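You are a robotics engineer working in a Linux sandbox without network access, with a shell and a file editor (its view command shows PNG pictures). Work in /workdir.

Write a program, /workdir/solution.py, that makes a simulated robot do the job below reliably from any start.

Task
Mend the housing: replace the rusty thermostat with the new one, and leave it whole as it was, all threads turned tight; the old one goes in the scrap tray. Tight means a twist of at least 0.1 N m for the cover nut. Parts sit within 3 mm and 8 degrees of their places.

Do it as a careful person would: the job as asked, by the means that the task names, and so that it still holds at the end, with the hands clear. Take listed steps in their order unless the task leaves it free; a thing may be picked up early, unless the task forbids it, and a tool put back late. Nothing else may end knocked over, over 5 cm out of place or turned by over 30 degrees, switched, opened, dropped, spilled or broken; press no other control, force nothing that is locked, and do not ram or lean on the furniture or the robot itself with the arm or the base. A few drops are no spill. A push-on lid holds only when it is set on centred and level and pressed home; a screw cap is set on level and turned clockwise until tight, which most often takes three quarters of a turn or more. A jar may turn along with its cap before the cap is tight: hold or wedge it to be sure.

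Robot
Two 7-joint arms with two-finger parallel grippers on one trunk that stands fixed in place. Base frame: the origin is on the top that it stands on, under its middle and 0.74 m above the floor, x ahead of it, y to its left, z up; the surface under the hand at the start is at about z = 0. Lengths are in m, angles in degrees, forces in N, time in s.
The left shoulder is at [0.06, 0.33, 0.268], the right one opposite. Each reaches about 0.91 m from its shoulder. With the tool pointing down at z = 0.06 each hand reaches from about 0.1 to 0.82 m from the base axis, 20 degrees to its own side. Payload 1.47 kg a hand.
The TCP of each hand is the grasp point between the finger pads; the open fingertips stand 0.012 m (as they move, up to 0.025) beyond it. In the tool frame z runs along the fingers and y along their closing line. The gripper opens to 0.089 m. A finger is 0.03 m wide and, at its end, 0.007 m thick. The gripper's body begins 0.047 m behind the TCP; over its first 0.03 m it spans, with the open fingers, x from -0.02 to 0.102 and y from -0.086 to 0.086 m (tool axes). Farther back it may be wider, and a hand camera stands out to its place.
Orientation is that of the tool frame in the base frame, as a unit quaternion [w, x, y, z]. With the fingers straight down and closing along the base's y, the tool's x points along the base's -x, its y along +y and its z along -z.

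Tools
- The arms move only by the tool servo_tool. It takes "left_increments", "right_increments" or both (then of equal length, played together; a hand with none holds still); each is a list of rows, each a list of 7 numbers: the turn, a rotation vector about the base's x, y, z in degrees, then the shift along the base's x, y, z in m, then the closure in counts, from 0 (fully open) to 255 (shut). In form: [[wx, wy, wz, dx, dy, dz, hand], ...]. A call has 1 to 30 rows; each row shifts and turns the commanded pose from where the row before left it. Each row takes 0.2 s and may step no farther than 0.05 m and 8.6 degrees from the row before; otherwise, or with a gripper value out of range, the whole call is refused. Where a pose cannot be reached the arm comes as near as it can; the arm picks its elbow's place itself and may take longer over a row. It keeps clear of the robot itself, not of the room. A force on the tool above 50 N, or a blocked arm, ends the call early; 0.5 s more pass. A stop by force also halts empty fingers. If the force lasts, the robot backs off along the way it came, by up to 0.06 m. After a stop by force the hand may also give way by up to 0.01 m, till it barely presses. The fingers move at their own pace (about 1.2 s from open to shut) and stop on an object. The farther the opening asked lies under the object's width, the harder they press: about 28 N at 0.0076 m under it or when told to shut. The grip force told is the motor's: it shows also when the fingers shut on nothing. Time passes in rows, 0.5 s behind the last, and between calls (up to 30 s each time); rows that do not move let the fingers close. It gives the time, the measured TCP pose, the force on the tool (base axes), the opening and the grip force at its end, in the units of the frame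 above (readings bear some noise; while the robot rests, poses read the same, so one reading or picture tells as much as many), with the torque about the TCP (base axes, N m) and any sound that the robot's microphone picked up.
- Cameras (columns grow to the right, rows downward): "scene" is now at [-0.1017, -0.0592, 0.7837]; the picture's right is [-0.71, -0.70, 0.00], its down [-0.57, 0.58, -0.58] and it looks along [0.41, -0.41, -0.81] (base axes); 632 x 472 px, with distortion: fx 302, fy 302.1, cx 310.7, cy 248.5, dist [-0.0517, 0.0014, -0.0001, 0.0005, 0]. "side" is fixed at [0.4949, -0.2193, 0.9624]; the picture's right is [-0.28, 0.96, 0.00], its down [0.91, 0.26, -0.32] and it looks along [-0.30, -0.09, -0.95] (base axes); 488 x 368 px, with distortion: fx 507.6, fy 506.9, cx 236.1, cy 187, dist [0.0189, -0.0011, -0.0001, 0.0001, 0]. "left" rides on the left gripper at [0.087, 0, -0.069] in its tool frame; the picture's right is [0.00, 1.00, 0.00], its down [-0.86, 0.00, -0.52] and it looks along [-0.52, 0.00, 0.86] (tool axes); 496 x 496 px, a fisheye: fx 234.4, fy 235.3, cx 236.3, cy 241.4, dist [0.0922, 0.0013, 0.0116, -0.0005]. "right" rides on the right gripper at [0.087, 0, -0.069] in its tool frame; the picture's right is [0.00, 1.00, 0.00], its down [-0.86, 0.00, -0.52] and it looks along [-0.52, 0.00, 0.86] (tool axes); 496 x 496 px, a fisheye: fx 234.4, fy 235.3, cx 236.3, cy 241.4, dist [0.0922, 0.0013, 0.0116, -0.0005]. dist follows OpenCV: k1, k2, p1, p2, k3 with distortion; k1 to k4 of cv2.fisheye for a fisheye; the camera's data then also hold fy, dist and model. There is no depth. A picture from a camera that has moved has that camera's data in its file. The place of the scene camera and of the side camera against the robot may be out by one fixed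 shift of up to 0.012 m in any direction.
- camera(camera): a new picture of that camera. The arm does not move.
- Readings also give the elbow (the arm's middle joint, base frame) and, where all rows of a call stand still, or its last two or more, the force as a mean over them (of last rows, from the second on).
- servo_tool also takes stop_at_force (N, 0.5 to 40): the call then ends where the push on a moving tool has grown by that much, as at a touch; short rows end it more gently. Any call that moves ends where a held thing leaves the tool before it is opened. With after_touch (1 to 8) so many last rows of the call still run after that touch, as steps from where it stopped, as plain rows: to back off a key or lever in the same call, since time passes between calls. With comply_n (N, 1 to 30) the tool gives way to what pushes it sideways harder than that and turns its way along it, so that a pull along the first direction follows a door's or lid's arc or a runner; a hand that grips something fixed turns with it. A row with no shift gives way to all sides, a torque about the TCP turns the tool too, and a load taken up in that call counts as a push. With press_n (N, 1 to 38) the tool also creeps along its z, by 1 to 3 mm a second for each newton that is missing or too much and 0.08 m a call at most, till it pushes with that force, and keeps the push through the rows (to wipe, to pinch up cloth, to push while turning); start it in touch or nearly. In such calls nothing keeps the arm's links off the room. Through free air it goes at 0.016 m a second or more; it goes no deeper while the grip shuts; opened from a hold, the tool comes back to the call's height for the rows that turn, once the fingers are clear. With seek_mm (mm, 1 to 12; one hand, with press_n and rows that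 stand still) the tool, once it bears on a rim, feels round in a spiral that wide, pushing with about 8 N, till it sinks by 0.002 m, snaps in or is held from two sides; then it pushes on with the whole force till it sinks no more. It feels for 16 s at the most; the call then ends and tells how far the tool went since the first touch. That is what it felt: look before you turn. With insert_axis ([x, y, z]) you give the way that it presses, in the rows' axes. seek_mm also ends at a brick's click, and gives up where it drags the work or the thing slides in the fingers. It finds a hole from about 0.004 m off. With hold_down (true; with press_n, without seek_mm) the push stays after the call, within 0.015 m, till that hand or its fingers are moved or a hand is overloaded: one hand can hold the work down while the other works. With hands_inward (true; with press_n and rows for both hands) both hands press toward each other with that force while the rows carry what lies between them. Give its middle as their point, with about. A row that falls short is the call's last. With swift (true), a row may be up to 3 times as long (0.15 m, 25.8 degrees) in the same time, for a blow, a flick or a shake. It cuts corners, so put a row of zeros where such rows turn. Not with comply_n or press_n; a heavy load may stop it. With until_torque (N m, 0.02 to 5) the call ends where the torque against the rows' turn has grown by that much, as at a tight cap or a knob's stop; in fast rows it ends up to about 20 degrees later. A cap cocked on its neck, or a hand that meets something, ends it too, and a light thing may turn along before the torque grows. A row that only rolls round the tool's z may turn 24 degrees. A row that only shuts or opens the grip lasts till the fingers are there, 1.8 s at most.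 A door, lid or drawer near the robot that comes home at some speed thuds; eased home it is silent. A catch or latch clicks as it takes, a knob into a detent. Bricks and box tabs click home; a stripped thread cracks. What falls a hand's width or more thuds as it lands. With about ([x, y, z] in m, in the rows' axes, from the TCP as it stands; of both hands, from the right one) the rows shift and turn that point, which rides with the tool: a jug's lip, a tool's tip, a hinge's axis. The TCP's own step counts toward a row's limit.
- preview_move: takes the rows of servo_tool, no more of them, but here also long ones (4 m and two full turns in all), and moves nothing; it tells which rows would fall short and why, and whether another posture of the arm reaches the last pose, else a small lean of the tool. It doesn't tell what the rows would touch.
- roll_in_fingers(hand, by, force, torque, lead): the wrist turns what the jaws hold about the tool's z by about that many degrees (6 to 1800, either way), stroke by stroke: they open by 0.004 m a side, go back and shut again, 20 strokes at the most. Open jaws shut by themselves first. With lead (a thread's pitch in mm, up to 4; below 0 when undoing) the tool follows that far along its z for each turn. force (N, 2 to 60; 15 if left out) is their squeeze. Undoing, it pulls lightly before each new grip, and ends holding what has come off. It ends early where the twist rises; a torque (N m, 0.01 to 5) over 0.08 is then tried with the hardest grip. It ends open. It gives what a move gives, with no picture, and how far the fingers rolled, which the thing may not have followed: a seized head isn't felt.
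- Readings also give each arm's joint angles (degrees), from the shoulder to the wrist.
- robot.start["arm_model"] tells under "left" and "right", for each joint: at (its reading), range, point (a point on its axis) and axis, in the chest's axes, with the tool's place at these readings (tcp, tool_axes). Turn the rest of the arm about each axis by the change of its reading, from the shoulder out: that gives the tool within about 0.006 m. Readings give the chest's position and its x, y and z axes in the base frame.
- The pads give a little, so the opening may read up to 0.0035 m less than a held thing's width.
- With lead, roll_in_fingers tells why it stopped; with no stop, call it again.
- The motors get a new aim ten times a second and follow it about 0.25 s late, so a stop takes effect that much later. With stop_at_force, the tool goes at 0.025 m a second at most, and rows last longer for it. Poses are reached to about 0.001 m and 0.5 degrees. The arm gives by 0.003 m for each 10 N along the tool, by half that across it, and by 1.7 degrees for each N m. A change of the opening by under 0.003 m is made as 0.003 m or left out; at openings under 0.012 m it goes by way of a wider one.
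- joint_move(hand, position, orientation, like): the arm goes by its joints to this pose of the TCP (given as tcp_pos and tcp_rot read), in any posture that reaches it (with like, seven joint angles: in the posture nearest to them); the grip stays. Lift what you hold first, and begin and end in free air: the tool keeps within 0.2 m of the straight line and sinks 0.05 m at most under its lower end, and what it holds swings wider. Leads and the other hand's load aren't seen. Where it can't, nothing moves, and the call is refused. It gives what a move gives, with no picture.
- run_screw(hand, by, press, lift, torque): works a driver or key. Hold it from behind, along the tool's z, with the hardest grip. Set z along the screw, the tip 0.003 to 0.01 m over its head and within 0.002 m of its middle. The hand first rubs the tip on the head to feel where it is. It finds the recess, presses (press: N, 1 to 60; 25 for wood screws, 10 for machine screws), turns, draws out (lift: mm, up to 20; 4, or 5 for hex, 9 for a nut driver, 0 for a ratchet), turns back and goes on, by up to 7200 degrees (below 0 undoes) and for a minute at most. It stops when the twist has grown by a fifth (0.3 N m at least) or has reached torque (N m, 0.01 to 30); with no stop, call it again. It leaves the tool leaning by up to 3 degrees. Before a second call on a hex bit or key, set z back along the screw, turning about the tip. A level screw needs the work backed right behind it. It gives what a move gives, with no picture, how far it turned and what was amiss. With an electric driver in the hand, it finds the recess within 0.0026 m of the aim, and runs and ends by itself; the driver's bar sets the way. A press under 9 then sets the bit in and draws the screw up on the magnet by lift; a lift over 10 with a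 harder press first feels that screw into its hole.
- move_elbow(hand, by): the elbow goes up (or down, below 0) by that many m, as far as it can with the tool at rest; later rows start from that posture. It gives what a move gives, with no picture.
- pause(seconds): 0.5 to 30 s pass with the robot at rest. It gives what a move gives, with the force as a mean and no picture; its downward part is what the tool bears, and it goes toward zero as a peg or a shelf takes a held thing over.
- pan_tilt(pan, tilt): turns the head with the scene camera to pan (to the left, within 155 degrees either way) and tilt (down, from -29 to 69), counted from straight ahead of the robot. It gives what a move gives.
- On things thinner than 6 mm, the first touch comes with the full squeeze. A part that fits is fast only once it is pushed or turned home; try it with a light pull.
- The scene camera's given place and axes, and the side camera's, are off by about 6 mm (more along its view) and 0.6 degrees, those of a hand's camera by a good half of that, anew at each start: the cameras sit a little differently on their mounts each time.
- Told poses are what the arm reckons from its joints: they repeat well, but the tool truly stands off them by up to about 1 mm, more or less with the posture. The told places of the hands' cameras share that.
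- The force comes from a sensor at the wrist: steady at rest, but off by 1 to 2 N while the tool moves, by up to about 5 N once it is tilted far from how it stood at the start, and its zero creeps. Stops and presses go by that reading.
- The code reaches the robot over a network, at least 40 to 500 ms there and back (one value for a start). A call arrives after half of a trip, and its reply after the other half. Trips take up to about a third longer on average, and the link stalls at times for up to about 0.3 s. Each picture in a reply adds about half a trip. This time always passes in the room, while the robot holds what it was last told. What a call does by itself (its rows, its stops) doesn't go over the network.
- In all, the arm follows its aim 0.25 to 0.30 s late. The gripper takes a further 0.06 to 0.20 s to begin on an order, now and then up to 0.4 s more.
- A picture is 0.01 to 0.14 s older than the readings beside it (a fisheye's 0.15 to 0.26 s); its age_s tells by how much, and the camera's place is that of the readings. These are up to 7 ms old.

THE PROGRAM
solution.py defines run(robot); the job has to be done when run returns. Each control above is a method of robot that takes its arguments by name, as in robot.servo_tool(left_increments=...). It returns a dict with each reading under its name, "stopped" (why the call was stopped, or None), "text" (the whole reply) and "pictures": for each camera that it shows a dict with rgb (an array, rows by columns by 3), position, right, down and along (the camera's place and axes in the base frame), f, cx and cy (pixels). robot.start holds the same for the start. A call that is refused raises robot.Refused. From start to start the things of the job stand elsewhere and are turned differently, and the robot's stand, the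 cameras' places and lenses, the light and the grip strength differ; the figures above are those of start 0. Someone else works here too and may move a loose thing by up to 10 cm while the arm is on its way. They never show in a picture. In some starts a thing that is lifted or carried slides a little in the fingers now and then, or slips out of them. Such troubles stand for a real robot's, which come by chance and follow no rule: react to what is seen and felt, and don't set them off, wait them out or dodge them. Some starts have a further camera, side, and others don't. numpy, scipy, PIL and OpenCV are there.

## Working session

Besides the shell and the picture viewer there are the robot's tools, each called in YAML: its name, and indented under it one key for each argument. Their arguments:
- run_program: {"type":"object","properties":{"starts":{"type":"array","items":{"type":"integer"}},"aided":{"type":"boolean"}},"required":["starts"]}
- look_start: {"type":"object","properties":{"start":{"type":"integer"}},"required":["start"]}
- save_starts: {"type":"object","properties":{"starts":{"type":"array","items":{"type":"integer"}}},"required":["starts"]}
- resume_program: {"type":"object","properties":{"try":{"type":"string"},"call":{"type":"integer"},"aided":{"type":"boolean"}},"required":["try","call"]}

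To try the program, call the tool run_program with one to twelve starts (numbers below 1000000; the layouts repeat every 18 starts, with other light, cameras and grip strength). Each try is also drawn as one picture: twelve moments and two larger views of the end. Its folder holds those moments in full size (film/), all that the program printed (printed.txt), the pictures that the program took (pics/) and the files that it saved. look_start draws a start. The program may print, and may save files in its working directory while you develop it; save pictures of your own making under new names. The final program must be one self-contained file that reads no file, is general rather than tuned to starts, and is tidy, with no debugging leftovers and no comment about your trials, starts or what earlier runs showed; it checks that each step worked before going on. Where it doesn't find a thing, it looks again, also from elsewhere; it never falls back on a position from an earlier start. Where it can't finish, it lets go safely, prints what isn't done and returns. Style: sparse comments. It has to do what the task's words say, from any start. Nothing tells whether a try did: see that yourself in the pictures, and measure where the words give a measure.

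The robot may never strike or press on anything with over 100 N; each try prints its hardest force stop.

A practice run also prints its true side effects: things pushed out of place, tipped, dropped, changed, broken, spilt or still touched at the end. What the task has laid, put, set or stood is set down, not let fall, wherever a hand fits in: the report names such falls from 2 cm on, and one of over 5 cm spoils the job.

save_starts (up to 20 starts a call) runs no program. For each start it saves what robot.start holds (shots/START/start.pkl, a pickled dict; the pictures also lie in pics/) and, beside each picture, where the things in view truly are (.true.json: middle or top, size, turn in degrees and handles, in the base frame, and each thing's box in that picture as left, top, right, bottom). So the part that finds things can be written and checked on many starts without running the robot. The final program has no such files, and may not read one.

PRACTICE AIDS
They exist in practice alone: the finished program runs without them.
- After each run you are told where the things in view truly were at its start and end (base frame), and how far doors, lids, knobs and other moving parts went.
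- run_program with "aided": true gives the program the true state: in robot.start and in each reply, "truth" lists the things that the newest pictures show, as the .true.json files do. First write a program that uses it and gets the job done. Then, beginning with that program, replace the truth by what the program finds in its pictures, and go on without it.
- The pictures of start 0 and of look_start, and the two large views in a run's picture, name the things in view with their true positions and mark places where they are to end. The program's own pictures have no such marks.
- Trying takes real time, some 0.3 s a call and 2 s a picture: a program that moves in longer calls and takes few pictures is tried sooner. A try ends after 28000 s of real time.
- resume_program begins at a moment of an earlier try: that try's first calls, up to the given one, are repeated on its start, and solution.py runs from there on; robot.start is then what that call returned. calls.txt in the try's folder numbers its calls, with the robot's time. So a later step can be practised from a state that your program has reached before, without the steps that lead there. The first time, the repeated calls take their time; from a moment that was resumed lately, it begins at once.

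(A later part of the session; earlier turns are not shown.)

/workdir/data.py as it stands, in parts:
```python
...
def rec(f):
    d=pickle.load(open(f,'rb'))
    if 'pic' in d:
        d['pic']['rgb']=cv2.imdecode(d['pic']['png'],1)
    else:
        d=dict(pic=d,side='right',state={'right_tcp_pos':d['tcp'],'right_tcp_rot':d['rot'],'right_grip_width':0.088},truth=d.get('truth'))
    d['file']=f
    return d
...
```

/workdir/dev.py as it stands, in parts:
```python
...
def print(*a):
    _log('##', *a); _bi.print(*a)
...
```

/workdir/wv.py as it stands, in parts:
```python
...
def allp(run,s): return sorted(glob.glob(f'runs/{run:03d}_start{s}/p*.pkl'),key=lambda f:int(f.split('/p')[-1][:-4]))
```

```bash
cd /workdir && cat parts/60_handler.py parts/70_job.py
```

```text
FEELING_ROUND = [np.zeros(3), *ring(0.001, sides=6), *ring(0.002, sides=8)]


class Handler(Bench):
    """Picking parts up and setting them down."""

    def ranked(self, arm, part, grip, poses):
        """(effort, pose) for those poses of the part that the arm may manage with this grip, easiest first."""
        efforts = [(arm.strain(pose @ grip) + 10 * apart(pose.p, part.pose.p), pose) for pose in poses]
        return sorted((pair for pair in efforts if pair[0] < math.inf), key=lambda pair: pair[0])

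    def plan(self, part, places, arms):
        """Take up the arm that best gets the part to one of the places. Gives the grip and the place, or None."""
        starts = [part.pose] if self.load else spun(part.pose, part.shape.period)
        options = []
        for arm, grip in [(self.arm, self.hold.inverse())] if self.load else itertools.product(arms, part.grips):
            ends = [self.ranked(arm, part, grip, poses) for poses in (starts, places)]
            if all(ends):
                options.append((ends[0][0][0] + ends[1][0][0] + 2 * (arm is not self.arm), arm, grip, ends))
        options.sort(key=lambda option: option[0])
        for _, arm, grip, ends in sorted(options, key=lambda option: option[1] is not options[0][1]):
            self.use(arm)
            start, place = (next((pose for _, pose in end if self.can_work_at(pose @ grip, part)), None) for end in ends)
            if start and place:
                part.pose = start
                return grip, place
        return None

    def clamp(self, part):
        if abs(self.arm.fingers(SHUT) - part.width) > 0.0025:
            raise Trouble(f"the fingers did not get hold of the {part.name}")

    def take(self, part, grip):
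        """From above the part, go down and close the fingers on it."""
        arm, goal = self.arm, part.pose @ grip
        arm.settle(goal.shifted(0.03 * UP))
        if arm.feel(goal.p[2] - arm.pose.p[2], 5, 0.003):
            raise Trouble(f"the fingers met something at the {part.name}")
        self.clamp(part)
        self.load, self.hold = part, grip.inverse().shifted(arm.pose.inverse()(goal.p) * [1, 0, 1])

    def lift(self):
        if self.arm.feel(0.05, 12, 0.003):
            raise Trouble(f"the {self.load.name} did not come up")
        self.load.pose = self.arm.pose @ self.hold

    def check_hold(self, view):
        """Follow the part if it has slid in the fingers."""
        part = self.load
        if self.arm.width < 0.5 * part.width:
            raise Trouble(f"the {part.name} has slipped out")
        slides = np.outer(np.arange(-14, 4), 0.001 * UP)
        seen = Thing(part.shape, part.pose.shifted(slides[edge_match(part, [view], [], slides).argmax()]))
        alike = fit([seen], [view], [], (0.0002, 0, 0.003, 0, 2, 1), axes=view.hand.R, reaches=(2, 1.4, 1, 0.7, 0.7))
        note("hold", part.name, alike, likeness([part], [view], []), view.hand.R.T @ (seen.centre - part.centre) * 1e3, turn_vector(part.pose.R.T @ seen.pose.R))
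        if np.linalg.norm(seen.centre - part.centre) > 0.001 and alike > likeness([part], [view], []) + 0.08:
            self.hold = view.hand.inverse() @ seen.pose

    def lower(self, place, offsets, is_home=None):
        """Bring the load down till it bears, feeling round the place if it comes to rest too high."""
        arm, height = self.arm, 0.045
        for offset in offsets:
            goal = place.shifted(offset) @ self.hold.inverse()
            arm.settle(goal.shifted(height * UP))
            stopped = height > 0.01 and arm.feel(0.006 - height, 5) or arm.feel(-0.016, 4, 0.001)
            height = arm.pose.p[2] - goal.p[2]
            note("lower", self.load.name, offset * 1e3, height * 1e3, (arm.pose.p - goal.p) * 1e3)
            if not stopped or arm.width < 0.5 * self.load.width:
                break
            if is_home() if is_home else height < 0.0017 or len(offsets) == 1 and height < 0.006:
                return
            height = max(height, 0) + 0.005
            arm.move(arm.aim.at_height(goal.p[2] + height))
        raise Trouble(f"the {self.load.name} did not go into its place")

    def let_go(self):
        part, arm = self.load, self.arm
        part.pose, self.load = arm.pose @ self.hold, None
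        arm.fingers(part.opening)
        if arm.feel(0.05, 8, 0.005):
            raise Trouble(f"the fingers caught on the {part.name}")

    def fetch(self, part, places, arms=None):
        """Pick the part up and hold it over one of the places. Gives that place and a view of it."""
        planned = self.plan(part, places, arms or self.arms)
        if not planned:
            raise Trouble(f"no hand can take the {part.name} there")
        grip, place = planned
        if not self.load:
            self.arm.raise_elbow()
            self.arm.fingers(part.opening)
            self.inspect(part, grip)
            self.take(part, grip)
            self.lift()
        self.go((place @ grip).shifted(HOVER))
        view = self.look()
        self.check_hold(view)
        return place, view

    def set_down(self, place, offsets=HERE):
        part = self.load
        self.lower(place, offsets)
        self.let_go()
        part.pose, part.steady = place, True
        view = self.look()
        self.locate(part, [view])
        return view

    def park(self, part):
        place, view = self.fetch(part, self.free_spots(part, part.pose.p))
        cells = np.flatnonzero(apart(TABLE, place.p) < part.shape.radius + 0.01)
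        cells = cells[view.sees(TABLE[cells], self.around())]
        covered = cells[sample(view.colours["wood"], view.project(TABLE[cells])) < 0.3]
        note("park", len(covered), len(cells))
        if len(covered) > 3 + 0.15 * len(cells):
            self.bare[covered] = False
            raise Trouble("something lies where the table was bare")
        self.set_down(place)
LOOKOUTS = [[(0.28, 0.34, -90), (0.28, 0.06, 0)], [(0.4, 0.15, -170), (0.28, 0.3, 90)], [(0.2, 0.1, -90), (0.4, 0.5, -90)]]
TIGHT = 0.18


def closed_housing(pose):
    return [Thing(HOUSING, pose), Part("cover", COVER, pose @ flat(z=COVER_SEAT))] + [
        Part("nut", NUT, pose @ flat(x, 0, NUT_SEAT, 30)) for x in STUDS]


class Job(Handler):
    def __init__(self, robot):
        super().__init__(robot)
        self.tray = self.cover = self.old = self.new = self.nuts = None

    def find_housing(self, views):
        """The housing's pose or None. Corrects each camera's mount roughly on the way."""
        def trial(pose, arm):
            things, copies = closed_housing(pose), [copy.copy(view) for view in views[arm]]
            whole = fit(things, copies, [], SLIDING, MOUNT_PLAY, reaches=WIDE)
            return min(whole, likeness(things[1:], copies, things[:1])), things[0].pose, copies[0].mount

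        stances, spots = spun(Pose(), 10, 180), grid((0.3, 0), (0.25, 0.65), 0.01)
        trials = [trial(pose, arm) for arm in views for pose in guesses(HOUSING, stances, spots, views[arm], [])]
        pose = max([(ALIKE, None), *trials], key=lambda result: result[0])[1]
        for arm in views if pose else ():
            alike, _, mount = trial(pose, arm)
            if alike > ALIKE:
                arm.mount = mount
            for view in views[arm]:
                view.pose = view.told @ arm.mount
        return pose

    def make_out(self, pose, views):
        """Find the other things round the housing. Tells whether all are there."""
        def find(shape, step, spots, play=SLIDING):
            found = seek(shape, spun(Pose(), step, shape.period), spots, views, self.around(), play)
            return found and Thing(shape, found)

        housing, self.cover, *self.nuts = closed_housing(pose)
        self.old = Part("rusty thermostat", OLD, pose @ flat(z=THERMOSTAT_SEAT, yaw=90))
        self.things, self.parts = [housing], [self.cover, self.old, *self.nuts]
        for view in views:
            self.bare |= view.sees(TABLE, []) & (sample(view.colours["wood"], view.project(TABLE)) > 0.5)
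        table = grid((0.27, 0), (0.3, 0.7), 0.009)
        leaflet = find(LEAFLET, 5, grid(pose.p, 0.4, 0.015), (0.02, 0.02, 0, 0, 0, 5))
        self.tray, rack = find(TRAY, 10, table), find(RACK, 10, grid(pose.p, 0.25, 0.008))
        self.things += filter(None, (leaflet, self.tray, rack))
        new = find(NEW, 20, table, LOOSE)
        self.new = new and Part("new thermostat", NEW, new.pose, steady=False)
        note("found", [t and (t.pose.p.round(4), round(t.pose.yaw, 1), round(likeness([t], views, self.around(t)), 2)) for t in (housing, leaflet, self.tray, rack, new)])
        return leaflet and self.tray and self.new

    def survey(self):
        views = {}
        for lookouts in LOOKOUTS:
            for arm in self.arms:
                self.use(arm)
                for view in self.look_from(flat(x, y * arm.outward, CRUISE, yaw * arm.outward) for x, y, yaw in lookouts):
                    views.setdefault(arm, []).append(view)
            pose = self.find_housing(views)
            if pose and self.make_out(pose, sum(views.values(), [])):
                break
        for name, thing in (("housing", self.cover), ("scrap tray", self.tray), ("new thermostat", self.new)):
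            if not thing:
                raise Trouble(f"the {name} is nowhere to be seen")
        self.housing = self.things[0]
        self.parts.append(self.new)

    def stud_under(self, nut):
        """Where along the housing the stud is that the nut sits on, or None."""
        on = self.housing.pose.inverse() @ nut.pose
        return next((x for x in STUDS if np.linalg.norm(on.p - [x, 0, 0.096]) < 0.007 and on.tilt < 15), None)

    def room_to_turn(self, nut, pose):
        """Take up an arm that can work a nut there. Gives the nut's pose at a stroke's clockwise end, and its span."""
        def effort(arm):
            return abs(apart(pose.p, arm.shoulder) - 0.43) + 0.1 * (arm is not self.arm)

        for arm, span in itertools.product(sorted(self.arms, key=effort), (180, 120)):
            self.use(arm)
            for low in sorted(spun(pose, 60), key=lambda low: abs(arm.heading(low @ flat(yaw=span / 2)))):
                hands = [low @ flat(yaw=yaw) @ nut.grips[0] for yaw in range(-15, span + 1, 15)]
                if (arm.heading(hands[0]) + span < 150 and self.can_work_at(hands[0], nut)
                        and all(self.is_clear(hand, nut.opening, 0.001, nut) for hand in hands)
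                        and arm.can_follow(*self.way_to(hands[0]), hands[-1])):
                    return low, span
        raise Trouble("no hand has room to turn the nut")

    def grip_on_stud(self, nut, yaw):
        arm, x = self.arm, self.stud_under(nut)
        nut.pose = flat(*nut.pose.p, yaw)
        arm.raise_elbow()
        arm.fingers(nut.opening)
        self.refit_housing(self.inspect(nut, nut.grips[0]))
        note("nut on stud", (self.housing.pose.inverse() @ nut.pose).p * 1e3, nut.pose.yaw - yaw)
        nut.pose = flat(*self.housing.pose([x, 0, nut.pose.p[2]]), nut.pose.yaw)
        self.take(nut, nut.grips[0])

    def is_threaded(self):
        """Try the held nut with a light pull."""
        before = self.arm.aim
        stopped = self.arm.feel(0.005, 5, 0.0005)
        if stopped and self.arm.width < 0.5 * self.load.width:
            raise Trouble("the nut has slipped out")
        if stopped:
            self.arm.move(before)
        return bool(stopped)

    def regrip(self, nut, by):
        self.load = None
        self.arm.fingers(nut.opening)
        if self.arm.screw(by):
            raise Trouble("the hand met something while turning back")
        self.clamp(nut)
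        self.load = nut

    def take_off_nut(self, nut):
        if self.stud_under(nut) is not None:
            low, span = self.room_to_turn(nut, flat(*nut.pose.p, nut.pose.yaw))
            self.grip_on_stud(nut, low.yaw)
            while True:
                if self.arm.screw(span) or nut.pose.p[2] > THREAD_START + 0.003:
                    raise Trouble("the nut does not come off")
                nut.pose = nut.pose @ flat(z=PITCH * span / 360)
                if nut.pose.p[2] > THREAD_START - 0.0004 and not self.is_threaded():
                    break
                self.regrip(nut, -span)
            self.lift()
        if self.load or apart(nut.pose.p, self.housing.pose.p) < 0.07:
            self.park(nut)

    def start_nut(self, nut, x):
        """Set the nut on the stud and turn it till the thread has caught."""
        def catches():
            self.arm.screw(-span)
            if self.is_threaded():
                return True
            self.arm.screw(span)
            return False

        low, span = self.room_to_turn(nut, self.housing.pose @ flat(x, 0, THREAD_START, 30))
        place, view = self.fetch(nut, [low @ flat(yaw=span)], [self.arm])
        self.refit_housing([view])
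        place = flat(*self.housing.pose([x, 0, THREAD_START]), place.yaw)
        self.lower(place, FEELING_ROUND[:7], catches)
        self.let_go()
        nut.pose, nut.steady = place @ flat(z=-PITCH * span / 360), True

    def tighten(self, nut):
        low, span = self.room_to_turn(nut, flat(*nut.pose.p, nut.pose.yaw))
        arm = self.arm
        arm.wait()
        slack = arm.twist
        self.grip_on_stud(nut, low.yaw + span)
        while not arm.screw(-span, 22.5 if nut.pose.p[2] > NUT_SEAT + PITCH else 8, until_torque=0.08):
            nut.pose = nut.pose @ flat(z=-PITCH * span / 360)
            if nut.pose.p[2] < NUT_SEAT - PITCH:
                raise Trouble("the nut does not come tight")
            self.regrip(nut, span)
        twists = []
        while len(twists) < 8 and max(twists, default=0) < TIGHT:
            if twists:
                arm.screw(-2)
            arm.wait()
            twists.append(arm.twist - slack)
        note("tight", twists, nut.pose.p[2])
        self.let_go()
        nut.pose = flat(*nut.pose.p[:2], NUT_SEAT, nut.pose.yaw)
        if max(twists) < 0.13:
            raise Trouble("the nut does not come tight")
        self.check_seated(nut, flat(self.stud_under(nut), 0, NUT_SEAT), self.look())

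    def put_on_nut(self, nut):
        if self.stud_under(nut) is None:
            self.start_nut(nut, STUDS[self.nuts.index(nut)])
        self.tighten(nut)

    def check_seated(self, part, seat, view):
        self.refit_housing([view])
        self.locate(part, [view])
        off = (self.housing.pose @ seat).inverse() @ part.pose
        note("seated", part.name, off.p * 1e3, off.yaw)
        if np.linalg.norm(off.p) > 0.002 or part.shape is not NUT and abs(wrap(off.yaw, 180)) > 5:
            raise Trouble(f"the {part.name} does not sit right")

    def seat(self, part, seat):
        place, view = self.fetch(part, spun(self.housing.pose @ seat, 180))
        self.refit_housing([view])
        self.check_seated(part, seat, self.set_down(Pose(self.housing.pose(seat.p), place.R), FEELING_ROUND))

    def take_off_cover(self, cover):
        if apart(cover.pose.p, self.housing.pose.p) < 0.1:
            self.park(cover)

    def note_seat(self, old):
        """The new thermostat is to sit as the old one does."""
        self.arm.fingers(FULL_OPENING)
        views = list(self.look_from(self.ring_round(old.centre, 0.14, (-50, 50))))
        self.refit_housing(views)
        self.locate(old, views)
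        self.thermostat_seat = flat(z=THERMOSTAT_SEAT, yaw=old.pose.yaw - self.housing.pose.yaw)

    def is_scrapped(self, old):
        x, y, _ = self.tray.pose.inverse()(old.centre)
        return abs(x) < 0.05 and abs(y) < 0.035 and old.foot < 0.012

    def find_tray(self, views):
        """Gives how far the tray has moved."""
        tray, scene, before = self.tray, self.around(self.tray), self.tray.pose
        if fit([tray], views, scene, SLIDING) > ALIKE + 0.08:
            return apart(tray.pose.p, before.p)
        tray.pose = before
        for view in self.look_from(self.ring_round((before.p + MIDDLE) / 2, 0.3, (0, -90, 90))):
            pose = seek(TRAY, spun(Pose(), 10, 180), grid(before.p, 0.15, 0.01), [view], scene, SLIDING)
            if pose:
                tray.pose = pose
                return math.inf
        raise Trouble("the scrap tray is nowhere to be seen")

    def scrap(self, old):
        if self.is_scrapped(old):
            return
        place, view = self.fetch(old, spun(self.tray.pose @ flat(z=0.004), 30))
        if self.find_tray([view]) > 0.01:
            place, view = self.fetch(old, spun(self.tray.pose @ flat(z=0.004), 30))
        self.find_tray([self.set_down(place)])
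        if not self.is_scrapped(old):
            raise Trouble("the rusty thermostat missed the tray")

    def back_off(self):
        """Get the hand clear after a mishap; it keeps only what comes along freely."""
        arm = self.arm
        arm.wait()
        if self.load and (arm.width < 0.5 * self.load.width or arm.feel(0.05, 8)):
            self.load = None
        if not self.load:
            arm.fingers(min(FULL_OPENING, max(arm.opening, arm.width + 0.01 * (arm.opening == SHUT))))
            arm.feel(0.05, 10, 0.005)

    def persist(self, step, part):
        """Do a step; after a mishap, find the part again and start the step anew from there."""
        for attempt in itertools.count():
            try:
                if attempt:
                    self.back_off()
                    if self.load:
                        part.pose = self.arm.pose @ self.hold
                        self.park(part)
                    else:
                        self.search(part)
                return step(part)
            except Trouble as trouble:
                note("TROUBLE", trouble)
                if attempt == 2:
                    raise

    def steps(self):
        yield from (("take a nut off", self.take_off_nut, nut) for nut in self.nuts)
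        yield "take the cover off", self.take_off_cover, self.cover
        yield "see how the rusty thermostat sits", self.note_seat, self.old
        yield "scrap the rusty thermostat", self.scrap, self.old
        yield "seat the new thermostat", lambda new: self.seat(new, self.thermostat_seat), self.new
        yield "put the cover on", lambda cover: self.seat(cover, flat(z=COVER_SEAT)), self.cover
        yield from (("put a nut on and tighten it", self.put_on_nut, nut) for nut in self.nuts)


def run(robot):
    job = Job(robot)
    try:
        job.survey()
        for name, step, part in job.steps():
            note("STEP", name)
            job.persist(step, part)
        job.go(job.arm.rest)
        print("done")
    except Trouble as trouble:
        print("Stopped:", trouble)
```

```bash
cd /workdir && cat build.py dev.py ed.py wv.py tb.sh; cat mock.py
```

```text
import sys,glob
args=sys.argv[1:]
src='\n\n'.join(open(f).read().rstrip('\n')+'\n' for f in sorted(glob.glob('parts/*.py')))
open('core.py','w').write(src)
for a in args:
    if a.endswith('.py'): src+='\n\n'+open(a).read()
if 'dev' in args: src+=open('dev.py').read()
open('solution.py','w').write(src)


import pickle as _pk, time as _tm, builtins as _bi, traceback as _tb
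_LOG = open('log.txt', 'w')
def _log(*a):
    _LOG.write(' '.join(str(x) for x in a) + '\n'); _LOG.flush()
def print(*a):
    _log('##', *a); _bi.print(*a)
np.set_printoptions(precision=2, suppress=True, linewidth=200)
def note(*a):
    _log('>>', *[round(float(x), 3) if isinstance(x, (float, np.floating)) else x for x in a])
_JOB = []
_init = Bench.__init__
def _new_init(s, robot):
    _init(s, robot); _JOB.append(s)
Bench.__init__ = _new_init
_locate = Bench.locate
def _new_locate(s, part, views):
    before = part.centre
    try:
        _locate(s, part, views)
    finally:
        note('locate', part.name, part.centre * 1e3, 'yaw', part.pose.yaw, 'tilt', part.pose.tilt, 'moved', (part.centre - before) * 1e3, 'alike', likeness([part], views, s.around(part)), 'col', colour_match(part.shape, part.pose, views))
Bench.locate = _new_locate
_SHAPES = {id(v): k for k, v in list(globals().items()) if isinstance(v, Shape)}
def _world(side):
    if not _JOB: return None
    j = _JOB[0]; a = [a for a in j.arms if a.side == side][0]
    return dict(mount=(a.mount.p, a.mount.R), things=[(_SHAPES[id(t.shape)], P.p, P.R, t is j.load) for t in j.around() for P in [a.pose @ j.hold if t is j.load else t.pose]])
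_NAMES = {'cover nut': 'nut', 'outlet cover': 'cover', 'rusty thermostat': 'old', 'new thermostat': 'new', 'scrap tray': 'tray'}
class _Spy:
    def __init__(s, robot):
        s._r = robot; s.start = robot.start; s.Refused = robot.Refused; s.n = 0; s.last = robot.start; s.seen = set(); s.t0 = _tm.time()
    def __getattr__(s, name):
        def call(**k):
            r = getattr(s._r, name)(**k); s.n += 1
            side = k.get('hand') or k.get('camera') or ('left' if 'left_increments' in k else 'right')
            opt = {a: b for a, b in k.items() if 'increments' not in a and a not in ('hand', 'camera')}
            rows = k.get(side + '_increments')
            if name == 'camera':
                state = {a: b for a, b in s.last.items() if a not in ('pictures', 'text', 'truth', 'arm_model')}
                P = dict(r['pictures'][side]); P['png'] = cv2.imencode('.png', P.pop('rgb'))[1]
                _pk.dump(dict(pic=P, state=state, side=side, truth=r.get('truth'), world=_world(side)), open('p%03d.pkl' % s.n, 'wb'))
                _log(s.n, 'camera', side)
            elif name == 'preview_move':
                _log(s.n, 'preview', side, r['text'][:170].replace('\n', ' '))
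            else:
                s.last = r
                if name == 'pause' and _JOB: side = _JOB[0].arm.side
                P = hand_pose(r, side)
                extra = [l for l in r['text'].split('\n') if not l.startswith(('time', 'left_', 'right_', 'chest', 'head', 'left joints', 'right joints'))]
                _log(s.n, name[:5], side[0], 'n%d g%d' % (len(rows), rows[-1][6]) if rows else '', opt or '', 't', r['time'], r[side + '_tcp_pos'], 'yaw %.1f tilt %.1f' % (P.yaw, P.tilt),
                     'F', r[side + '_ft_force'], 'Tz', r[side + '_wrist_torque'][2], 'w', r[side + '_grip_width'], r[side + '_finger_force'],
                     'j', [round(x) for x in r[side + '_joint angles']], ' | '.join(extra))
            if r.get('truth'):
                s.truth = r['truth']
                now = {(_NAMES[t['name']], tuple(t['centre']), t['yaw'], t['tilt']) for t in r['truth'] if t['name'] in _NAMES}
                for t in sorted(now - s.seen): _log('      T', *t)
                names = {t[0] for t in now}
                s.seen = now | {t for t in s.seen if t[0] not in names}
            return r
        return call
_run = run
def run(robot):
    spy = _Spy(robot)
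    try:
        _run(spy)
    except Exception:
        _log(_tb.format_exc()); raise
    finally:
        _log('REAL', round(_tm.time() - spy.t0), 'CPU', round(_tm.process_time()))
import re
def sub(f,a,b):
    f=f if "." in f else f"parts/{f}.py"
    s=open(f).read(); assert s.count(a)==1,(f,a,s.count(a)); open(f,"w").write(s.replace(a,b))
def redef(f,name,new):
    """replace a def (method or function) by name"""
    f=f if "." in f else f"parts/{f}.py"
    s=open(f).read(); m=re.search(r"^( *)def %s\(.*\n(?:(?:\1 .*)?\n)*"%name,s,re.M); assert m,(f,name)
    tail=re.search(r"\n*$",m.group(0)).group(0)
    open(f,"w").write(s[:m.start()]+(new.strip("\n")+tail if new else "")+s[m.end():])
from data import *
from dims import overlay
from mont import mont
import core
def wview(f):
    """view with the mount and world known to the program when it was taken"""
    d=rec(f); w=d['world']; v=view(d,Pose(*w['mount']))
    v.things=[Thing(getattr(core,n),Pose(p,R)) for n,p,R,l in w['things']]
    for t,(n,p,R,l) in zip(v.things,w['things']): t.name=n; t.held=l
    v.get=lambda n:[t for t in v.things if t.name==n]
    return v
def P(run,s,n): return f'runs/{run:03d}_start{s}/p{n:03d}.pkl'
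def allp(run,s): return sorted(glob.glob(f'runs/{run:03d}_start{s}/p*.pkl'),key=lambda f:int(f.split('/p')[-1][:-4]))
#!/bin/bash
# tb.sh run start pattern before after
grep -B${4:-8} -A${5:-0} -m${6:-9} "${3:-TROUBLE}" runs/$(printf %03d $1)_start$2/log.txt | grep -v 'every row is in reach' | sed 's/ j \[[^]]*\]//; s/stopped in row \([0-9]*\) ([a-z]* hand):/STOP\1/; s/the force on the tool changed by as much as was asked.*/force/; s/.stop_at_force.: /sf/; s/{.seconds.: 0.5}//' | cut -c1-${W:-175}
"""Crude kinematic stand-in for the robot (development only). usage: mock.py seed [events]"""
import os,sys; os.environ['OMP_NUM_THREADS']='1'; os.environ['OPENBLAS_NUM_THREADS']='1'
sys.path.insert(0,'/workdir')
from truths import truth
seed=int(sys.argv[1]); EV=sys.argv[2:]
T={t['name']:t for t in truth(seed%18)+truth(seed%18+18)+truth(seed%18+36)}
os.makedirs('/workdir/tmp/mock%d'%seed,exist_ok=True); os.chdir('/workdir/tmp/mock%d'%seed)
import solution as M
from solution import *
cv2.setNumThreads(1)
rng=np.random.default_rng(seed)
def bare(t,others,m): return not any(Thing(t.shape,t.pose).meets(o,m) for o in others) and not any(o.touches(t.centre[None],m)[0] for o in others)
COLS=[Thing(Shape([prism(ring(r),0,h,.01)]),flat(x,y)) for x,y,r,h in((.06,.33,.063,.33),(.06,-.33,.063,.33),(0,0,.05,.11))]
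if seed<18:
    H=flat(*T['outlet cover']['centre'][:2],0,-90)
    g=lambda n,dy=0:flat(*T[n]['centre'][:2],0,T[n]['yaw']+dy)
    tray=Thing(TRAY,g('scrap tray')); leaf=Thing(LEAFLET,g('thermostat housing leaflet')); new=Thing(NEW,g('new thermostat',90).at_height(max(0,T['new thermostat']['foot_top_z'][0])))
    housing=Thing(HOUSING,H); rack=Thing(RACK,flat(H.p[0]+.015,H.p[1]+.165))
else:
    while True:
        H=flat(rng.choice([.21,.26,.26,.31]),rng.choice([-.32,-.27,-.22,-.17,-.12,-.07,-.02,.03,.08]),0,-90)
        if apart(H.p,[.06,-.33,0])>=.199: break
    housing=Thing(HOUSING,H); rack=Thing(RACK,flat(H.p[0]+.015,H.p[1]+.165)); got=[housing,rack]+COLS
    def put(shape,f,m):
        while True:
            t=Thing(shape,f())
            if t.pose.p[0]>.07 and min(apart(t.pose.p,c.pose.p) for c in COLS)>.13 and apart(t.pose.p,COLS[1].pose.p)>.15 and bare(t,got,m): got.append(t); return t
    leaf=put(LEAFLET,lambda:flat(H.p[0]+rng.uniform(.22,.31),H.p[1]+rng.uniform(-.08,.08),0,rng.uniform(-110,-70)),.01)
    tray=put(TRAY,lambda:flat(H.p[0]+rng.uniform(-.15,.08),H.p[1]+rng.uniform(-.25,-.03),0,rng.uniform(-125,-55)),.005)
    new=put(NEW,lambda:flat(H.p[0]+rng.uniform(-.18,.11),H.p[1]+rng.uniform(-.12,.27),0,rng.uniform(0,360)),.002)
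cover=Thing(COVER,H@flat(z=.062)); old=Thing(OLD,H@flat(z=.033,yaw=90)); nuts=[Thing(NUT,H@flat(x,0,.092,30)) for x in STUDS]
parts=[cover,old,new]+nuts; world=[housing,rack,tray,leaf]+parts
NAME={id(COVER):'outlet cover',id(OLD):'rusty thermostat',id(NEW):'new thermostat',id(NUT):'cover nut',id(TRAY):'scrap tray'}
K=np.array([[234.4,0,236.3],[0,235.3,241.4],[0,0,1]]); DI=np.array([0.0922,0.0013,0.0116,-0.0005])
uv=np.stack(np.meshgrid(np.arange(496.),np.arange(496.)),-1).reshape(-1,2); q=(uv-K[:2,2])/[234.4,235.3]; rd=np.linalg.norm(q,axis=1)
th=np.linspace(0,1.5,500); th=np.interp(rd,th*(1+DI[0]*th**2+DI[1]*th**4+DI[2]*th**6+DI[3]*th**8),th)
RAYS=np.c_[unit(q)*np.sin(th)[:,None],np.cos(th)]
BASE={id(HOUSING):(170,170,168),id(COVER):(185,183,180),id(NUT):(200,165,70),id(NEW):(215,180,80),id(OLD):(95,52,32),id(TRAY):(200,50,48),id(RACK):(130,132,138),id(LEAFLET):(225,218,205)}
def render(cam):
    d=RAYS@cam.R.T; t=np.where(d[:,2]<-.01,-cam.p[2]/np.minimum(d[:,2],-.01),9); P=cam.p+d*t[:,None]
    im=np.where(((P[:,0]>-.04)&(P[:,0]<.7)&(abs(P[:,1])<.8))[:,None],np.array([190,145,100])*(1+.04*np.sin(P[:,:1]*200)),np.array([150,150,145.]))
    for o in world+COLS:
        e=o.pose.inverse()(cam.p); c=o.centre-cam.p; I=np.flatnonzero(c@c-(d@c)**2<o.shape.radius**2); dl=d[I]@o.pose.R
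        for k,s in enumerate(o.shape.solids):
            c=s.centre-e; j=np.flatnonzero(c@c-(dl@c)**2<s.radius**2); i=I[j]
            if not len(i): continue
            den=dl[j]@s.planes[:,:3].T; x=-s.heights(e)/np.where(den==0,1e-12,den)
            en=np.where(den<0,x,-9); f=en.argmax(1); en=en.max(1); hit=(en<np.where(den>0,x,9).min(1))&(en>0)&(en<t[i]+1e-6)
            i,j,f,en=i[hit],j[hit],f[hit],en[hit]; t[i]=en; p=e+dl[j]*en[:,None]; n=s.planes[f,:3]
            col=np.tile(np.array((70,100,150) if o is housing and k==0 else BASE.get(id(o.shape),(230,230,232)),float),(len(i),1))
            for x,y,z,r in {id(COVER):[(0,0,.062,.0123),(.048,0,.03,.005),(-.048,0,.03,.005)],id(NUT):[(0,0,.013,.0042),(0,0,0,.0042)],id(HOUSING):[(0,0,.062,.028)],id(RACK):[(.034,0,.032,.0175),(-.034,0,.032,.0175)]}.get(id(o.shape),[]):
                col[(abs(p[:,2]-z)<1e-5)&(np.hypot(p[:,0]-x,p[:,1]-y)<r)]=25
            if o.shape in(NEW,OLD): col[np.hypot(p[:,0],p[:,1])>.0236]=30
            im[i]=col*(.68+.3*(n@o.pose.R.T)@[.5,.4,.9])[:,None]*(1-.12*(k%2))
    im=cv2.GaussianBlur(im.reshape(496,496,3),(0,0),.7)+rng.normal(0,1.5,(496,496,3))
    return im.clip(0,255).astype(np.uint8)
def onstud(o,tol=.0013):
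    return o.shape is NUT and o.pose.tilt<10 and min(apart(o.pose.p,H([x,0,0])) for x in STUDS)<tol and .09<o.pose.p[2]
def sink(o):
    p=o.pose.p; d=apart(p,H.p)
    if o.shape is NUT and onstud(o,.008): return (.0997 if onstud(o) else .1012)-p[2]
    if o is cover and d<.02: return (.062 if d<.0012 and abs(wrap(o.pose.yaw+90,180))<1.5 else .101)-p[2]
    if o in(old,new) and d<.01: return (.033 if d<.0018 else .036)-p[2]
    c=o.centre*[1,1,0]+[0,0,.003]
    return max([0]+[z for t,z in((tray,.004),(housing,.008),(rack,.032)) if t.touches(c[None],0)[0]])-o.foot
def rest(o,tilt=None):
    if onstud(o) and o.pose.p[2]<.0998: return
    c=o.centre; t=o.pose.tilt
    tilts={id(NUT):(0,95,180),id(COVER):(0,107)}.get(id(o.shape),(0,66,125))
    tilt=min(tilts,key=lambda x:abs(x-t)) if tilt is None else tilts[tilt%len(tilts)]
    R=turn([0,0,bearing(o.pose.lean)])@turn([tilt,0,0]) if tilt else turn([0,0,o.pose.yaw])
    o.pose=Pose(c-R@o.shape.centre,R); o.pose=o.pose.shifted(sink(o)*UP)
def scatter(o,r):
    p0=o.pose
    for _ in range(500):
        o.pose=p0.shifted(np.r_[rng.uniform(-r,r,2),0])
        o.pose=o.pose.shifted(-o.foot*UP)
        if o.pose.p[0]>.08 and bare(o,[x for x in world+COLS if x is not o],.004): return
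class Robot:
    class Refused(Exception): pass
    def __init__(s):
        s.h={'left':flat(.38,.08,.32),'right':flat(.38,-.3,.34)}; s.w={k:.0888 for k in s.h}; s.g=dict(s.w); s.held={k:None for k in s.h}; s.t=0; s.carries=0; s.grasps=0; s.done=set()
        s.m={k:nudge(np.r_[rng.normal(0,.0025,3),rng.normal(0,.2,3)]) for k in s.h}; s.start=s.read()
    def read(s,stop=None):
        r=dict(time=round(s.t,1),stopped=stop,text=stop or 'time',truth=[dict(name=NAME[id(o.shape)],centre=o.centre.round(4).tolist(),yaw=round(o.pose.yaw),tilt=round(o.pose.tilt)) for o in parts+[tray]])
        for k,h in s.h.items():
            x,y,z,w=Rotation.from_matrix(h.R@TOOL_IN_HAND).as_quat()
            r.update({k+'_tcp_pos':h.p.round(4).tolist(),k+'_tcp_rot':[w,x,y,z],k+'_grip_width':round(s.w[k],4),k+'_finger_force':0,k+'_ft_force':[0,0,0],k+'_joint angles':[],
              k+'_wrist_torque':[0,0,round(max(0,min(.28,(.092-s.held[k][0].pose.p[2])/PITCH*360*.04)),2) if s.held[k] and onstud(s.held[k][0]) else 0]})
        return r
    def bad(s,k,h):
        sh=np.array([.06,.33 if k=='left' else -.33,0]); cam=h([-.1,0,.06]); o='left' if k=='right' else 'right'
        if not .18<apart(h(.25*UP),sh)<.71: return 'reach'
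        if abs(wrap(h.yaw+180-bearing(h(.25*UP)-sh)))>178: return 'wrist'
        if min(apart(p,sh*[1,-1,1]) for p in(cam,h.p))<.14 or apart(h.p,s.h[o].p)<.2: return 'other arm'
        if apart(cam,sh)<.09: return 'itself'
        if h.p[2]<.1 and min(apart(p,[.02,0,0]) for p in(cam,h.p))<.07: return 'trunk'
    def step(s,h,r): return Pose(h.p+r[3:6],turn(r[:3])@h.R)
    def preview_move(s,**k):
        (key,rows),=k.items(); k=key.split('_')[0]; h=s.h[k]; s.t+=.2; assert 0<len(rows)<=30
        assert sum(np.linalg.norm(r[:3]) for r in rows)<720
        for r in rows:
            h=s.step(h,r); b=s.bad(k,h)
            if b: return {k+' hand would fall short':b,'text':b}
        return {'text':'ok'}
    def pause(s,seconds): s.t+=seconds; return s.read()
    def move_elbow(s,hand,by): s.t+=1; return s.read()
    def camera(s,camera):
        told=s.h[camera]@Pose([-.087,0,.0703],TOOL_IN_HAND@Rotation.from_matrix(np.array([[0,1,0],[-.857,0,-.516],[-.516,0,.857]]).T).as_matrix())
        return dict(s.read(),pictures={camera:dict(rgb=render(told@s.m[camera]),position=told.p,right=told.R[:,0],down=told.R[:,1],along=told.R[:,2],f=234.4,fy=235.3,cx=236.3,cy=241.4,dist=DI)})
    def event(s,kind,n):
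        for e in EV:
            if e.split(':')[0]==kind+str(n) and e not in s.done: s.done.add(e); note('EVENT',e); return e.split(':')+['0']
    def servo_tool(s,stop_at_force=None,until_torque=None,**k):
        (key,rows),=k.items(); k=key.split('_')[0]; assert 0<len(rows)<=30; s.t+=.7
        for r in rows:
            roll=np.linalg.norm(np.cross(r[:3],s.h[k].R[:,2]))<.3 and np.linalg.norm(r[3:6])<.001
            assert np.linalg.norm(r[3:6])<=.05 and np.linalg.norm(r[:3])<=(24 if roll else 8.6) and 0<=r[6]<=255,r
            s.t+=.2; g=.0888*(1-r[6]/255); h0=s.h[k]; h=s.step(h0,r)
            if g>.001:
                s.w[k]=g
                if s.held[k]:
                    o=s.held[k][0]; s.held[k]=None
                    if -sink(o)>.005: print('MOCK: let fall',NAME[id(o.shape)],-sink(o))
                    rest(o)
            elif s.g[k]>.001:
                s.w[k]=0.
                for o in parts:
                    P=h0.inverse()(o.pose(o.shape.points)); P=P[(abs(P[:,0])<.015)&(abs(P[:,2])<.0234)&(abs(P[:,1])<s.g[k]/2+.001)]
                    if len(P)>10 and np.ptp(P[:,1])>s.w[k]:
                        s.w[k]=np.ptp(P[:,1])
                        if not onstud(o): o.pose=o.pose.shifted(-h0.R[:,1]*(P[:,1].max()+P[:,1].min())/2)
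                        s.held[k]=[o,h0.inverse()@o.pose,o.pose.p.copy(),False]
            s.g[k]=g
            if s.bad(k,h): print('MOCK: fell short',s.bad(k,h)); return s.read()
            load=s.held[k] and s.held[k][0]
            for i,o in enumerate(parts+[tray]):
                if o is not load and apart(o.centre,h.p)<.01 and h.p[2]<(.11 if o is tray else o.centre[2]+.05) and o.pose.p[2]<.02 and r[5]<0 and s.event('move',i): scatter(o,.07)
            hand=Thing(hand_shape(round(s.w[k],3)),h)
            hit=[o for o in world if o is not load and hand.meets(o,-.0003)]+(['table'] if hand.foot<-.0003 else [])
            if hit and r[5]<=0 and np.linalg.norm(r[:6])>0:
                if not stop_at_force: print('MOCK: COLLISION',[NAME.get(id(getattr(o,'shape',0)),'fixture') for o in hit],h.p)
                return s.read("force; the commanded pose now lies on the row's line")
            if load:
                p0=load.pose
                if onstud(load) and (p0.p[2]<.0995 or p0.p[2]<.0999 and r[2]<-1):
                    load.pose=p0@flat(z=r[2]*PITCH/360,yaw=r[2])
                    if (h@s.held[k][1]).p[2]-load.pose.p[2]>.002: return s.read("force; the commanded pose now lies on the row's line")
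                    s.h[k]=h
                    if until_torque and load.pose.p[2]<.092-2*PITCH/360:
                        load.pose=load.pose.at_height(.092-2.5*PITCH/360); return s.read('the torque grew by the amount asked')
                    continue
                load.pose=h@s.held[k][1]; d=sink(load)
                if d>1e-5 and r[5]<-1e-4:
                    if not stop_at_force and d>.002: print('MOCK: PRESSED',d)
                    s.h[k]=h.shifted(d*UP); load.pose=load.pose.shifted(d*UP)
                    return s.read("force; the commanded pose now lies on the row's line")
                if apart(load.pose.p,s.held[k][2])>.06 and not s.held[k][3]:
                    s.held[k][3]=True; s.carries+=1
                    if s.event('slide',s.carries): s.held[k][1]=s.held[k][1].shifted([0,0,-.006])
                    e=s.event('drop',s.carries)
                    if e:
                        s.held[k]=None; s.w[k]=0.; load.pose=flat(*load.pose.p[:2],0,0)@Pose(R=Rotation.random(random_state=rng).as_matrix()); rest(load,int(e[1])); scatter(load,.08); s.h[k]=h
                        return s.read('the held thing left the tool')
            s.h[k]=h
        return s.read()
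R=Robot(); M.run(R)
ok=[apart(new.pose.p,H.p)<.002 and abs(new.pose.p[2]-.033)<.001 and abs(wrap(new.pose.yaw,180))<8,abs(cover.pose.p[2]-.062)<.001,all(.09<n.pose.p[2]<.092-2.4*PITCH/360 for n in nuts),bool(tray.touches((old.centre*[1,1,0]+.01*UP)[None],-.01)[0])]
print('MOCK',seed,EV,'OK' if all(ok) else ('FAIL',ok,H.p,tray.pose.p,new.pose.p),'t',round(R.t))
```

```bash
cd /workdir && cp -r parts tmp/parts_018 && ls runs/018_start3 | grep -v pkl; cat data.py dims.py dimfit.py mont.py | head -120; python3 - <<'E'
from wv import *
d=rec(allp(18,3)[-1])
for t in d['truth']:
    if 'thermostat' in t['name'] and 'leaf' not in t['name']: print(t)
E
```

```text
calls.txt
film
film.png
log.txt
pics
printed.txt
solution.py
import pickle,glob,cv2,numpy as np
from core import *
def rec(f):
    d=pickle.load(open(f,'rb'))
    if 'pic' in d:
        d['pic']['rgb']=cv2.imdecode(d['pic']['png'],1)
    else:
        d=dict(pic=d,side='right',state={'right_tcp_pos':d['tcp'],'right_tcp_rot':d['rot'],'right_grip_width':0.088},truth=d.get('truth'))
    d['file']=f
    return d
def tr(d,name):
    return [t for t in d['truth'] or [] if t['name']==name]
def view(d,mount=None):
    if isinstance(d,str): d=rec(d)
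    s=d['side']; v=View(d['pic'],hand_pose(d['state'],s),d['state'][s+'_grip_width'],mount or Pose()); v.rec=d
    return v
def plane(v,origin,ax,ay,half=(0.1,0.1),res=0.00025,grid=0.01):
    a=np.arange(-half[0],half[0],res); b=np.arange(-half[1],half[1],res)
    P=np.array(origin)+a[None,:,None]*np.array(ax)+b[:,None,None]*np.array(ay)
    uv=v.project(P).astype(np.float32)
    im=cv2.remap(v.picture['rgb'],uv[...,0],uv[...,1],cv2.INTER_CUBIC)[...,::-1].copy()
    if grid:
        for i in range(-30,31):
            for j in range(-30,31):
                x,y=int(round((i*grid+half[0])/res)),int(round((j*grid+half[1])/res))
                cv2.circle(im,(x,y),2 if i%5==0 and j%5==0 else 1,(0,0,255) if i==0 or j==0 else (0,255,0),-1)
    return im
from core import *
import core, functools
D=dict(pl=.19,pw=.13,pr=.008,ph=.008,bx=.085,by=.055,br=.0058,bh=.012,R=.0345,r=.012,H=.062,rec=.0275,bore=.0225,seat=.059,st=.101,sr=.004,
 spr=.0095,spl=.06,spz=.03,
 cf=.010,cb=.010,cbh=.030,cd=.025,cdh=.026,cp=.015,cbead=.016,cbz=.056,ct=.062,cbore=.012,chole=.005,
 tb=.0155,tf0=.026,tf1=.029,tr=.0265,tri=.0235,td=.014,tdh=.034,tbl=.026,tbw=.012,tt=.048,tbl0=.036,
 nf=.0085,nfh=.003,nr=.0075,nh=.013,nhole=.004,
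 rl=.12,rw=.06,rh=.03,rx=.03,rr=.0165,
 yl=.13,yw=.10,yr=.012,yh=.035,ybl=.125,ybw=.095)
D.update(pl=.19,pw=.1295,pr=.007,bx=.0845,by=.0543,br=.005,R=.035,r=.0118,cf=.0095,cd=.026,cdh=.028,cp=.016,cbore=.0123,nf=.0083,nhole=.0042,spr=.009)
D.update(tf0=.0265,tf1=.029,tr=.0269,tri=.0236,td=.015,tdh=.031,tbl=.0265,tbl0=.033,tt=.048,rec=.028,lw=.42,lf=-.0965,lt=.04,lh=.265,l0=0.)
STUD=.048
def make(**k):
    d=type('d',(),{**D,**k})
    fl=np.vstack([ring(d.R),ring(d.r,STUD),ring(d.r,-STUD)])
    side=ring(d.spr)[:,[0,2,1]]+[0,0,d.spz]
    return dict(
    housing=lambda:Shape([prism(oblong(d.pl,d.pw,d.pr),0,d.ph,.004),prism(fl,d.ph,d.H),Solid(np.vstack([side,side-[0,d.spl,0]]))]+[prism(ring(d.br,x,y,sides=18),d.ph,d.bh) for x,y in corners(d.bx,d.by)]+[prism(ring(d.sr,x,sides=18),d.H,d.st) for x in(STUD,-STUD)],[(0,0,d.H,d.rec)]),
    cover=lambda:Shape([prism(fl,0,d.cf),prism(ring(d.cd),d.cf,d.cdh),prism(ring(d.cp),d.cdh,d.ct)]+[prism(ring(d.cb,x),d.cf,d.cbh) for x in(STUD,-STUD)],[(0,0,d.ct,d.cbore),(STUD,0,d.cbh,d.chole),(-STUD,0,d.cbh,d.chole)]),
    stat=lambda:Shape([prism(ring(d.tb),0,d.tf0),prism(ring(d.tr),d.tf0,d.tf1),prism(ring(d.td),d.tf1,d.tdh),Solid(np.vstack([oblong(d.tbl,d.tbw)+d.tt*UP,oblong(d.tbl0,d.tbw)+d.tf1*UP]))],[(0,0,d.tf1,d.tri)]),
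    nut=lambda:Shape([prism(ring(d.nf,sides=24),0,d.nfh),prism(ring(d.nr,sides=6),d.nfh,d.nh,.0015)],[(0,0,d.nh,d.nhole)]),
    leaf=lambda:Shape([Solid(np.array([(x,y+k,z) for x in(-d.lw/2,d.lw/2) for y,z in((d.lf,d.l0),(d.lt,d.lh)) for k in(0,.002)]),.008)]),
    rack=lambda:Shape([prism(oblong(d.rl,d.rw),0,d.rh,.004)],[(x,0,d.rh,d.rr) for x in(d.rx,-d.rx)]),
    tray=lambda:Shape([Solid(np.vstack([oblong(d.ybl,d.ybw,d.yr),oblong(d.yl,d.yw,d.yr)+d.yh*UP]),.004)]))
def overlay(v,things,centre=None,half=110,zoom=4,fingers=True,others=()):
    c=v.project(things[0].pose.p+[0,0,.03] if centre is None else np.array(centre))
    M=np.array([[-zoom,0,zoom*(half+c[0])],[0,-zoom,zoom*(half+c[1])]],float)
    im=cv2.warpAffine(v.picture['rgb'],M,(int(2*half*zoom),)*2,flags=cv2.INTER_CUBIC)[...,::-1].copy()
    for t in list(things)+([v.fingers] if fingers else []):
        P,_=t.outline(v.pose.p)
        P=P[v.sees(P,list(things)+list(others))]
        for u in v.project(P)@M[:,:2].T+M[:,2]:
            cv2.circle(im,(int(u[0]*4),int(u[1]*4)),4,(255,0,255) if t is v.fingers else (0,255,0),-1,cv2.LINE_AA,2)
    return im
from calib import *
import sys
CAL=pickle.load(open('tmp/cal.pkl','rb'))
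def mountof(r): return Pose(*CAL[r][1:3])
def found(things,views,scene,reach=.7):
    f=0;n=0
    for v in views:
        _,px,nm,L=v.trace(things,scene); f+=v.snap(px,nm,reach)[1]@L; n+=L.sum()
    return np.array([f,n])
def scan(kind,dims,cases,step=.0005,span=3):
    # cases: (things to change, views, scene)
    for k in dims:
        vals=D[k]+step*np.arange(-span,span+1); sc=[]
        for x in vals:
            s=make(**{k:x})[kind](); tot=0
            for ths,vs,scene in cases:
                for t in ths: t.shape=s
                tot=tot+found(ths,vs,scene)
            sc.append(tot[0]/tot[1])
        sc=np.array(sc); D[k]=round(float(vals[sc.argmax()]),5)
        print(k,D[k],(sc-sc.max())*100,'%.3f'%sc.max(),flush=True)
    s=make()[kind]()
    for ths,vs,scene in cases:
        for t in ths: t.shape=s
if __name__=='__main__':
    S={k:f() for k,f in make().items()}
    C=[]
    for r in RUNS:
        vs=calviews(r)
        for v in vs: v.pose=v.told@mountof(r)
        C.append((assembly(S,Pose(*CAL[r][3:])),vs))
    for y in (0,15,30,45):
        print(y,np.mean([likeness([Thing(t.shape,t.pose@flat(0,0,0,y))for t in th[2:]],vs,th[:2]) for th,vs in C]))
    for it in range(2):
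        scan('housing','pl pw pr ph bx by br bh R r spr spl spz'.split(),[(th[:1],vs,th[1:]) for th,vs in C],step=.001 if it==0 else .0005,span=2)
        scan('cover','cf cb cbh cd cdh cp ct cbore'.split(),[(th[1:2],vs,th[:1]+th[2:]) for th,vs in C],step=.0005 if it==0 else .00025,span=2)
        scan('nut','nf nfh nr nh nhole'.split(),[(th[2:],vs,th[:2]) for th,vs in C],step=.0005 if it==0 else .00025,span=2)
        for th,vs in C: fit(th,vs,[],(.01,.01,0,0,0,2),(.005,)*3+(.5,)*3,reaches=(1,1,.7,.7,.7))
    print(D)
MOUNT=pickle.load(open('tmp/mounts.pkl','rb')) if os.path.exists('tmp/mounts.pkl') else {}
def cview(f):
    d=rec(f); r=os.path.dirname(f)
    return view(d,Pose(*MOUNT[r if r in RUNS else 'old',d['side']]))
def files(r): return sorted(glob.glob(r+'/p*.pkl'))
import cv2,numpy as np,sys
def mont(files,out,cols=3,size=(500,380),labels=None):
    ims=[]
    for i,f in enumerate(files):
        im=cv2.imread(f) if isinstance(f,str) else f
        s=min(size[0]/im.shape[1],size[1]/im.shape[0])
        im=cv2.resize(im,None,fx=s,fy=s,interpolation=cv2.INTER_CUBIC if s>1 else cv2.INTER_AREA)
        c=np.zeros((size[1],size[0],3),np.uint8); c[:im.shape[0],:im.shape[1]]=im[:size[1],:size[0]]
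        lab=labels[i] if labels else (f[-28:] if isinstance(f,str) else str(i))
        cv2.putText(c,str(lab),(3,14),cv2.FONT_HERSHEY_SIMPLEX,0.45,(0,255,255),1)
        ims.append(c)
    while len(ims)%cols: ims.append(np.zeros_like(ims[0]))
    cv2.imwrite(out,np.vstack([np.hstack(ims[i:i+cols]) for i in range(0,len(ims),cols)]))
{'name': 'new thermostat', 'centre': [0.14, -0.035, 0.023], 'size': [0.053, 0.053, 0.048], 'yaw': -29.0, 'tilt': 65, 'foot_top_z': [-0.019, 0.065]}
{'name': 'rusty thermostat', 'centre': [0.317, -0.254, 0.028], 'size': [0.053, 0.053, 0.048], 'yaw': -82.0, 'tilt': 0, 'foot_top_z': [0.004, 0.052]}
```

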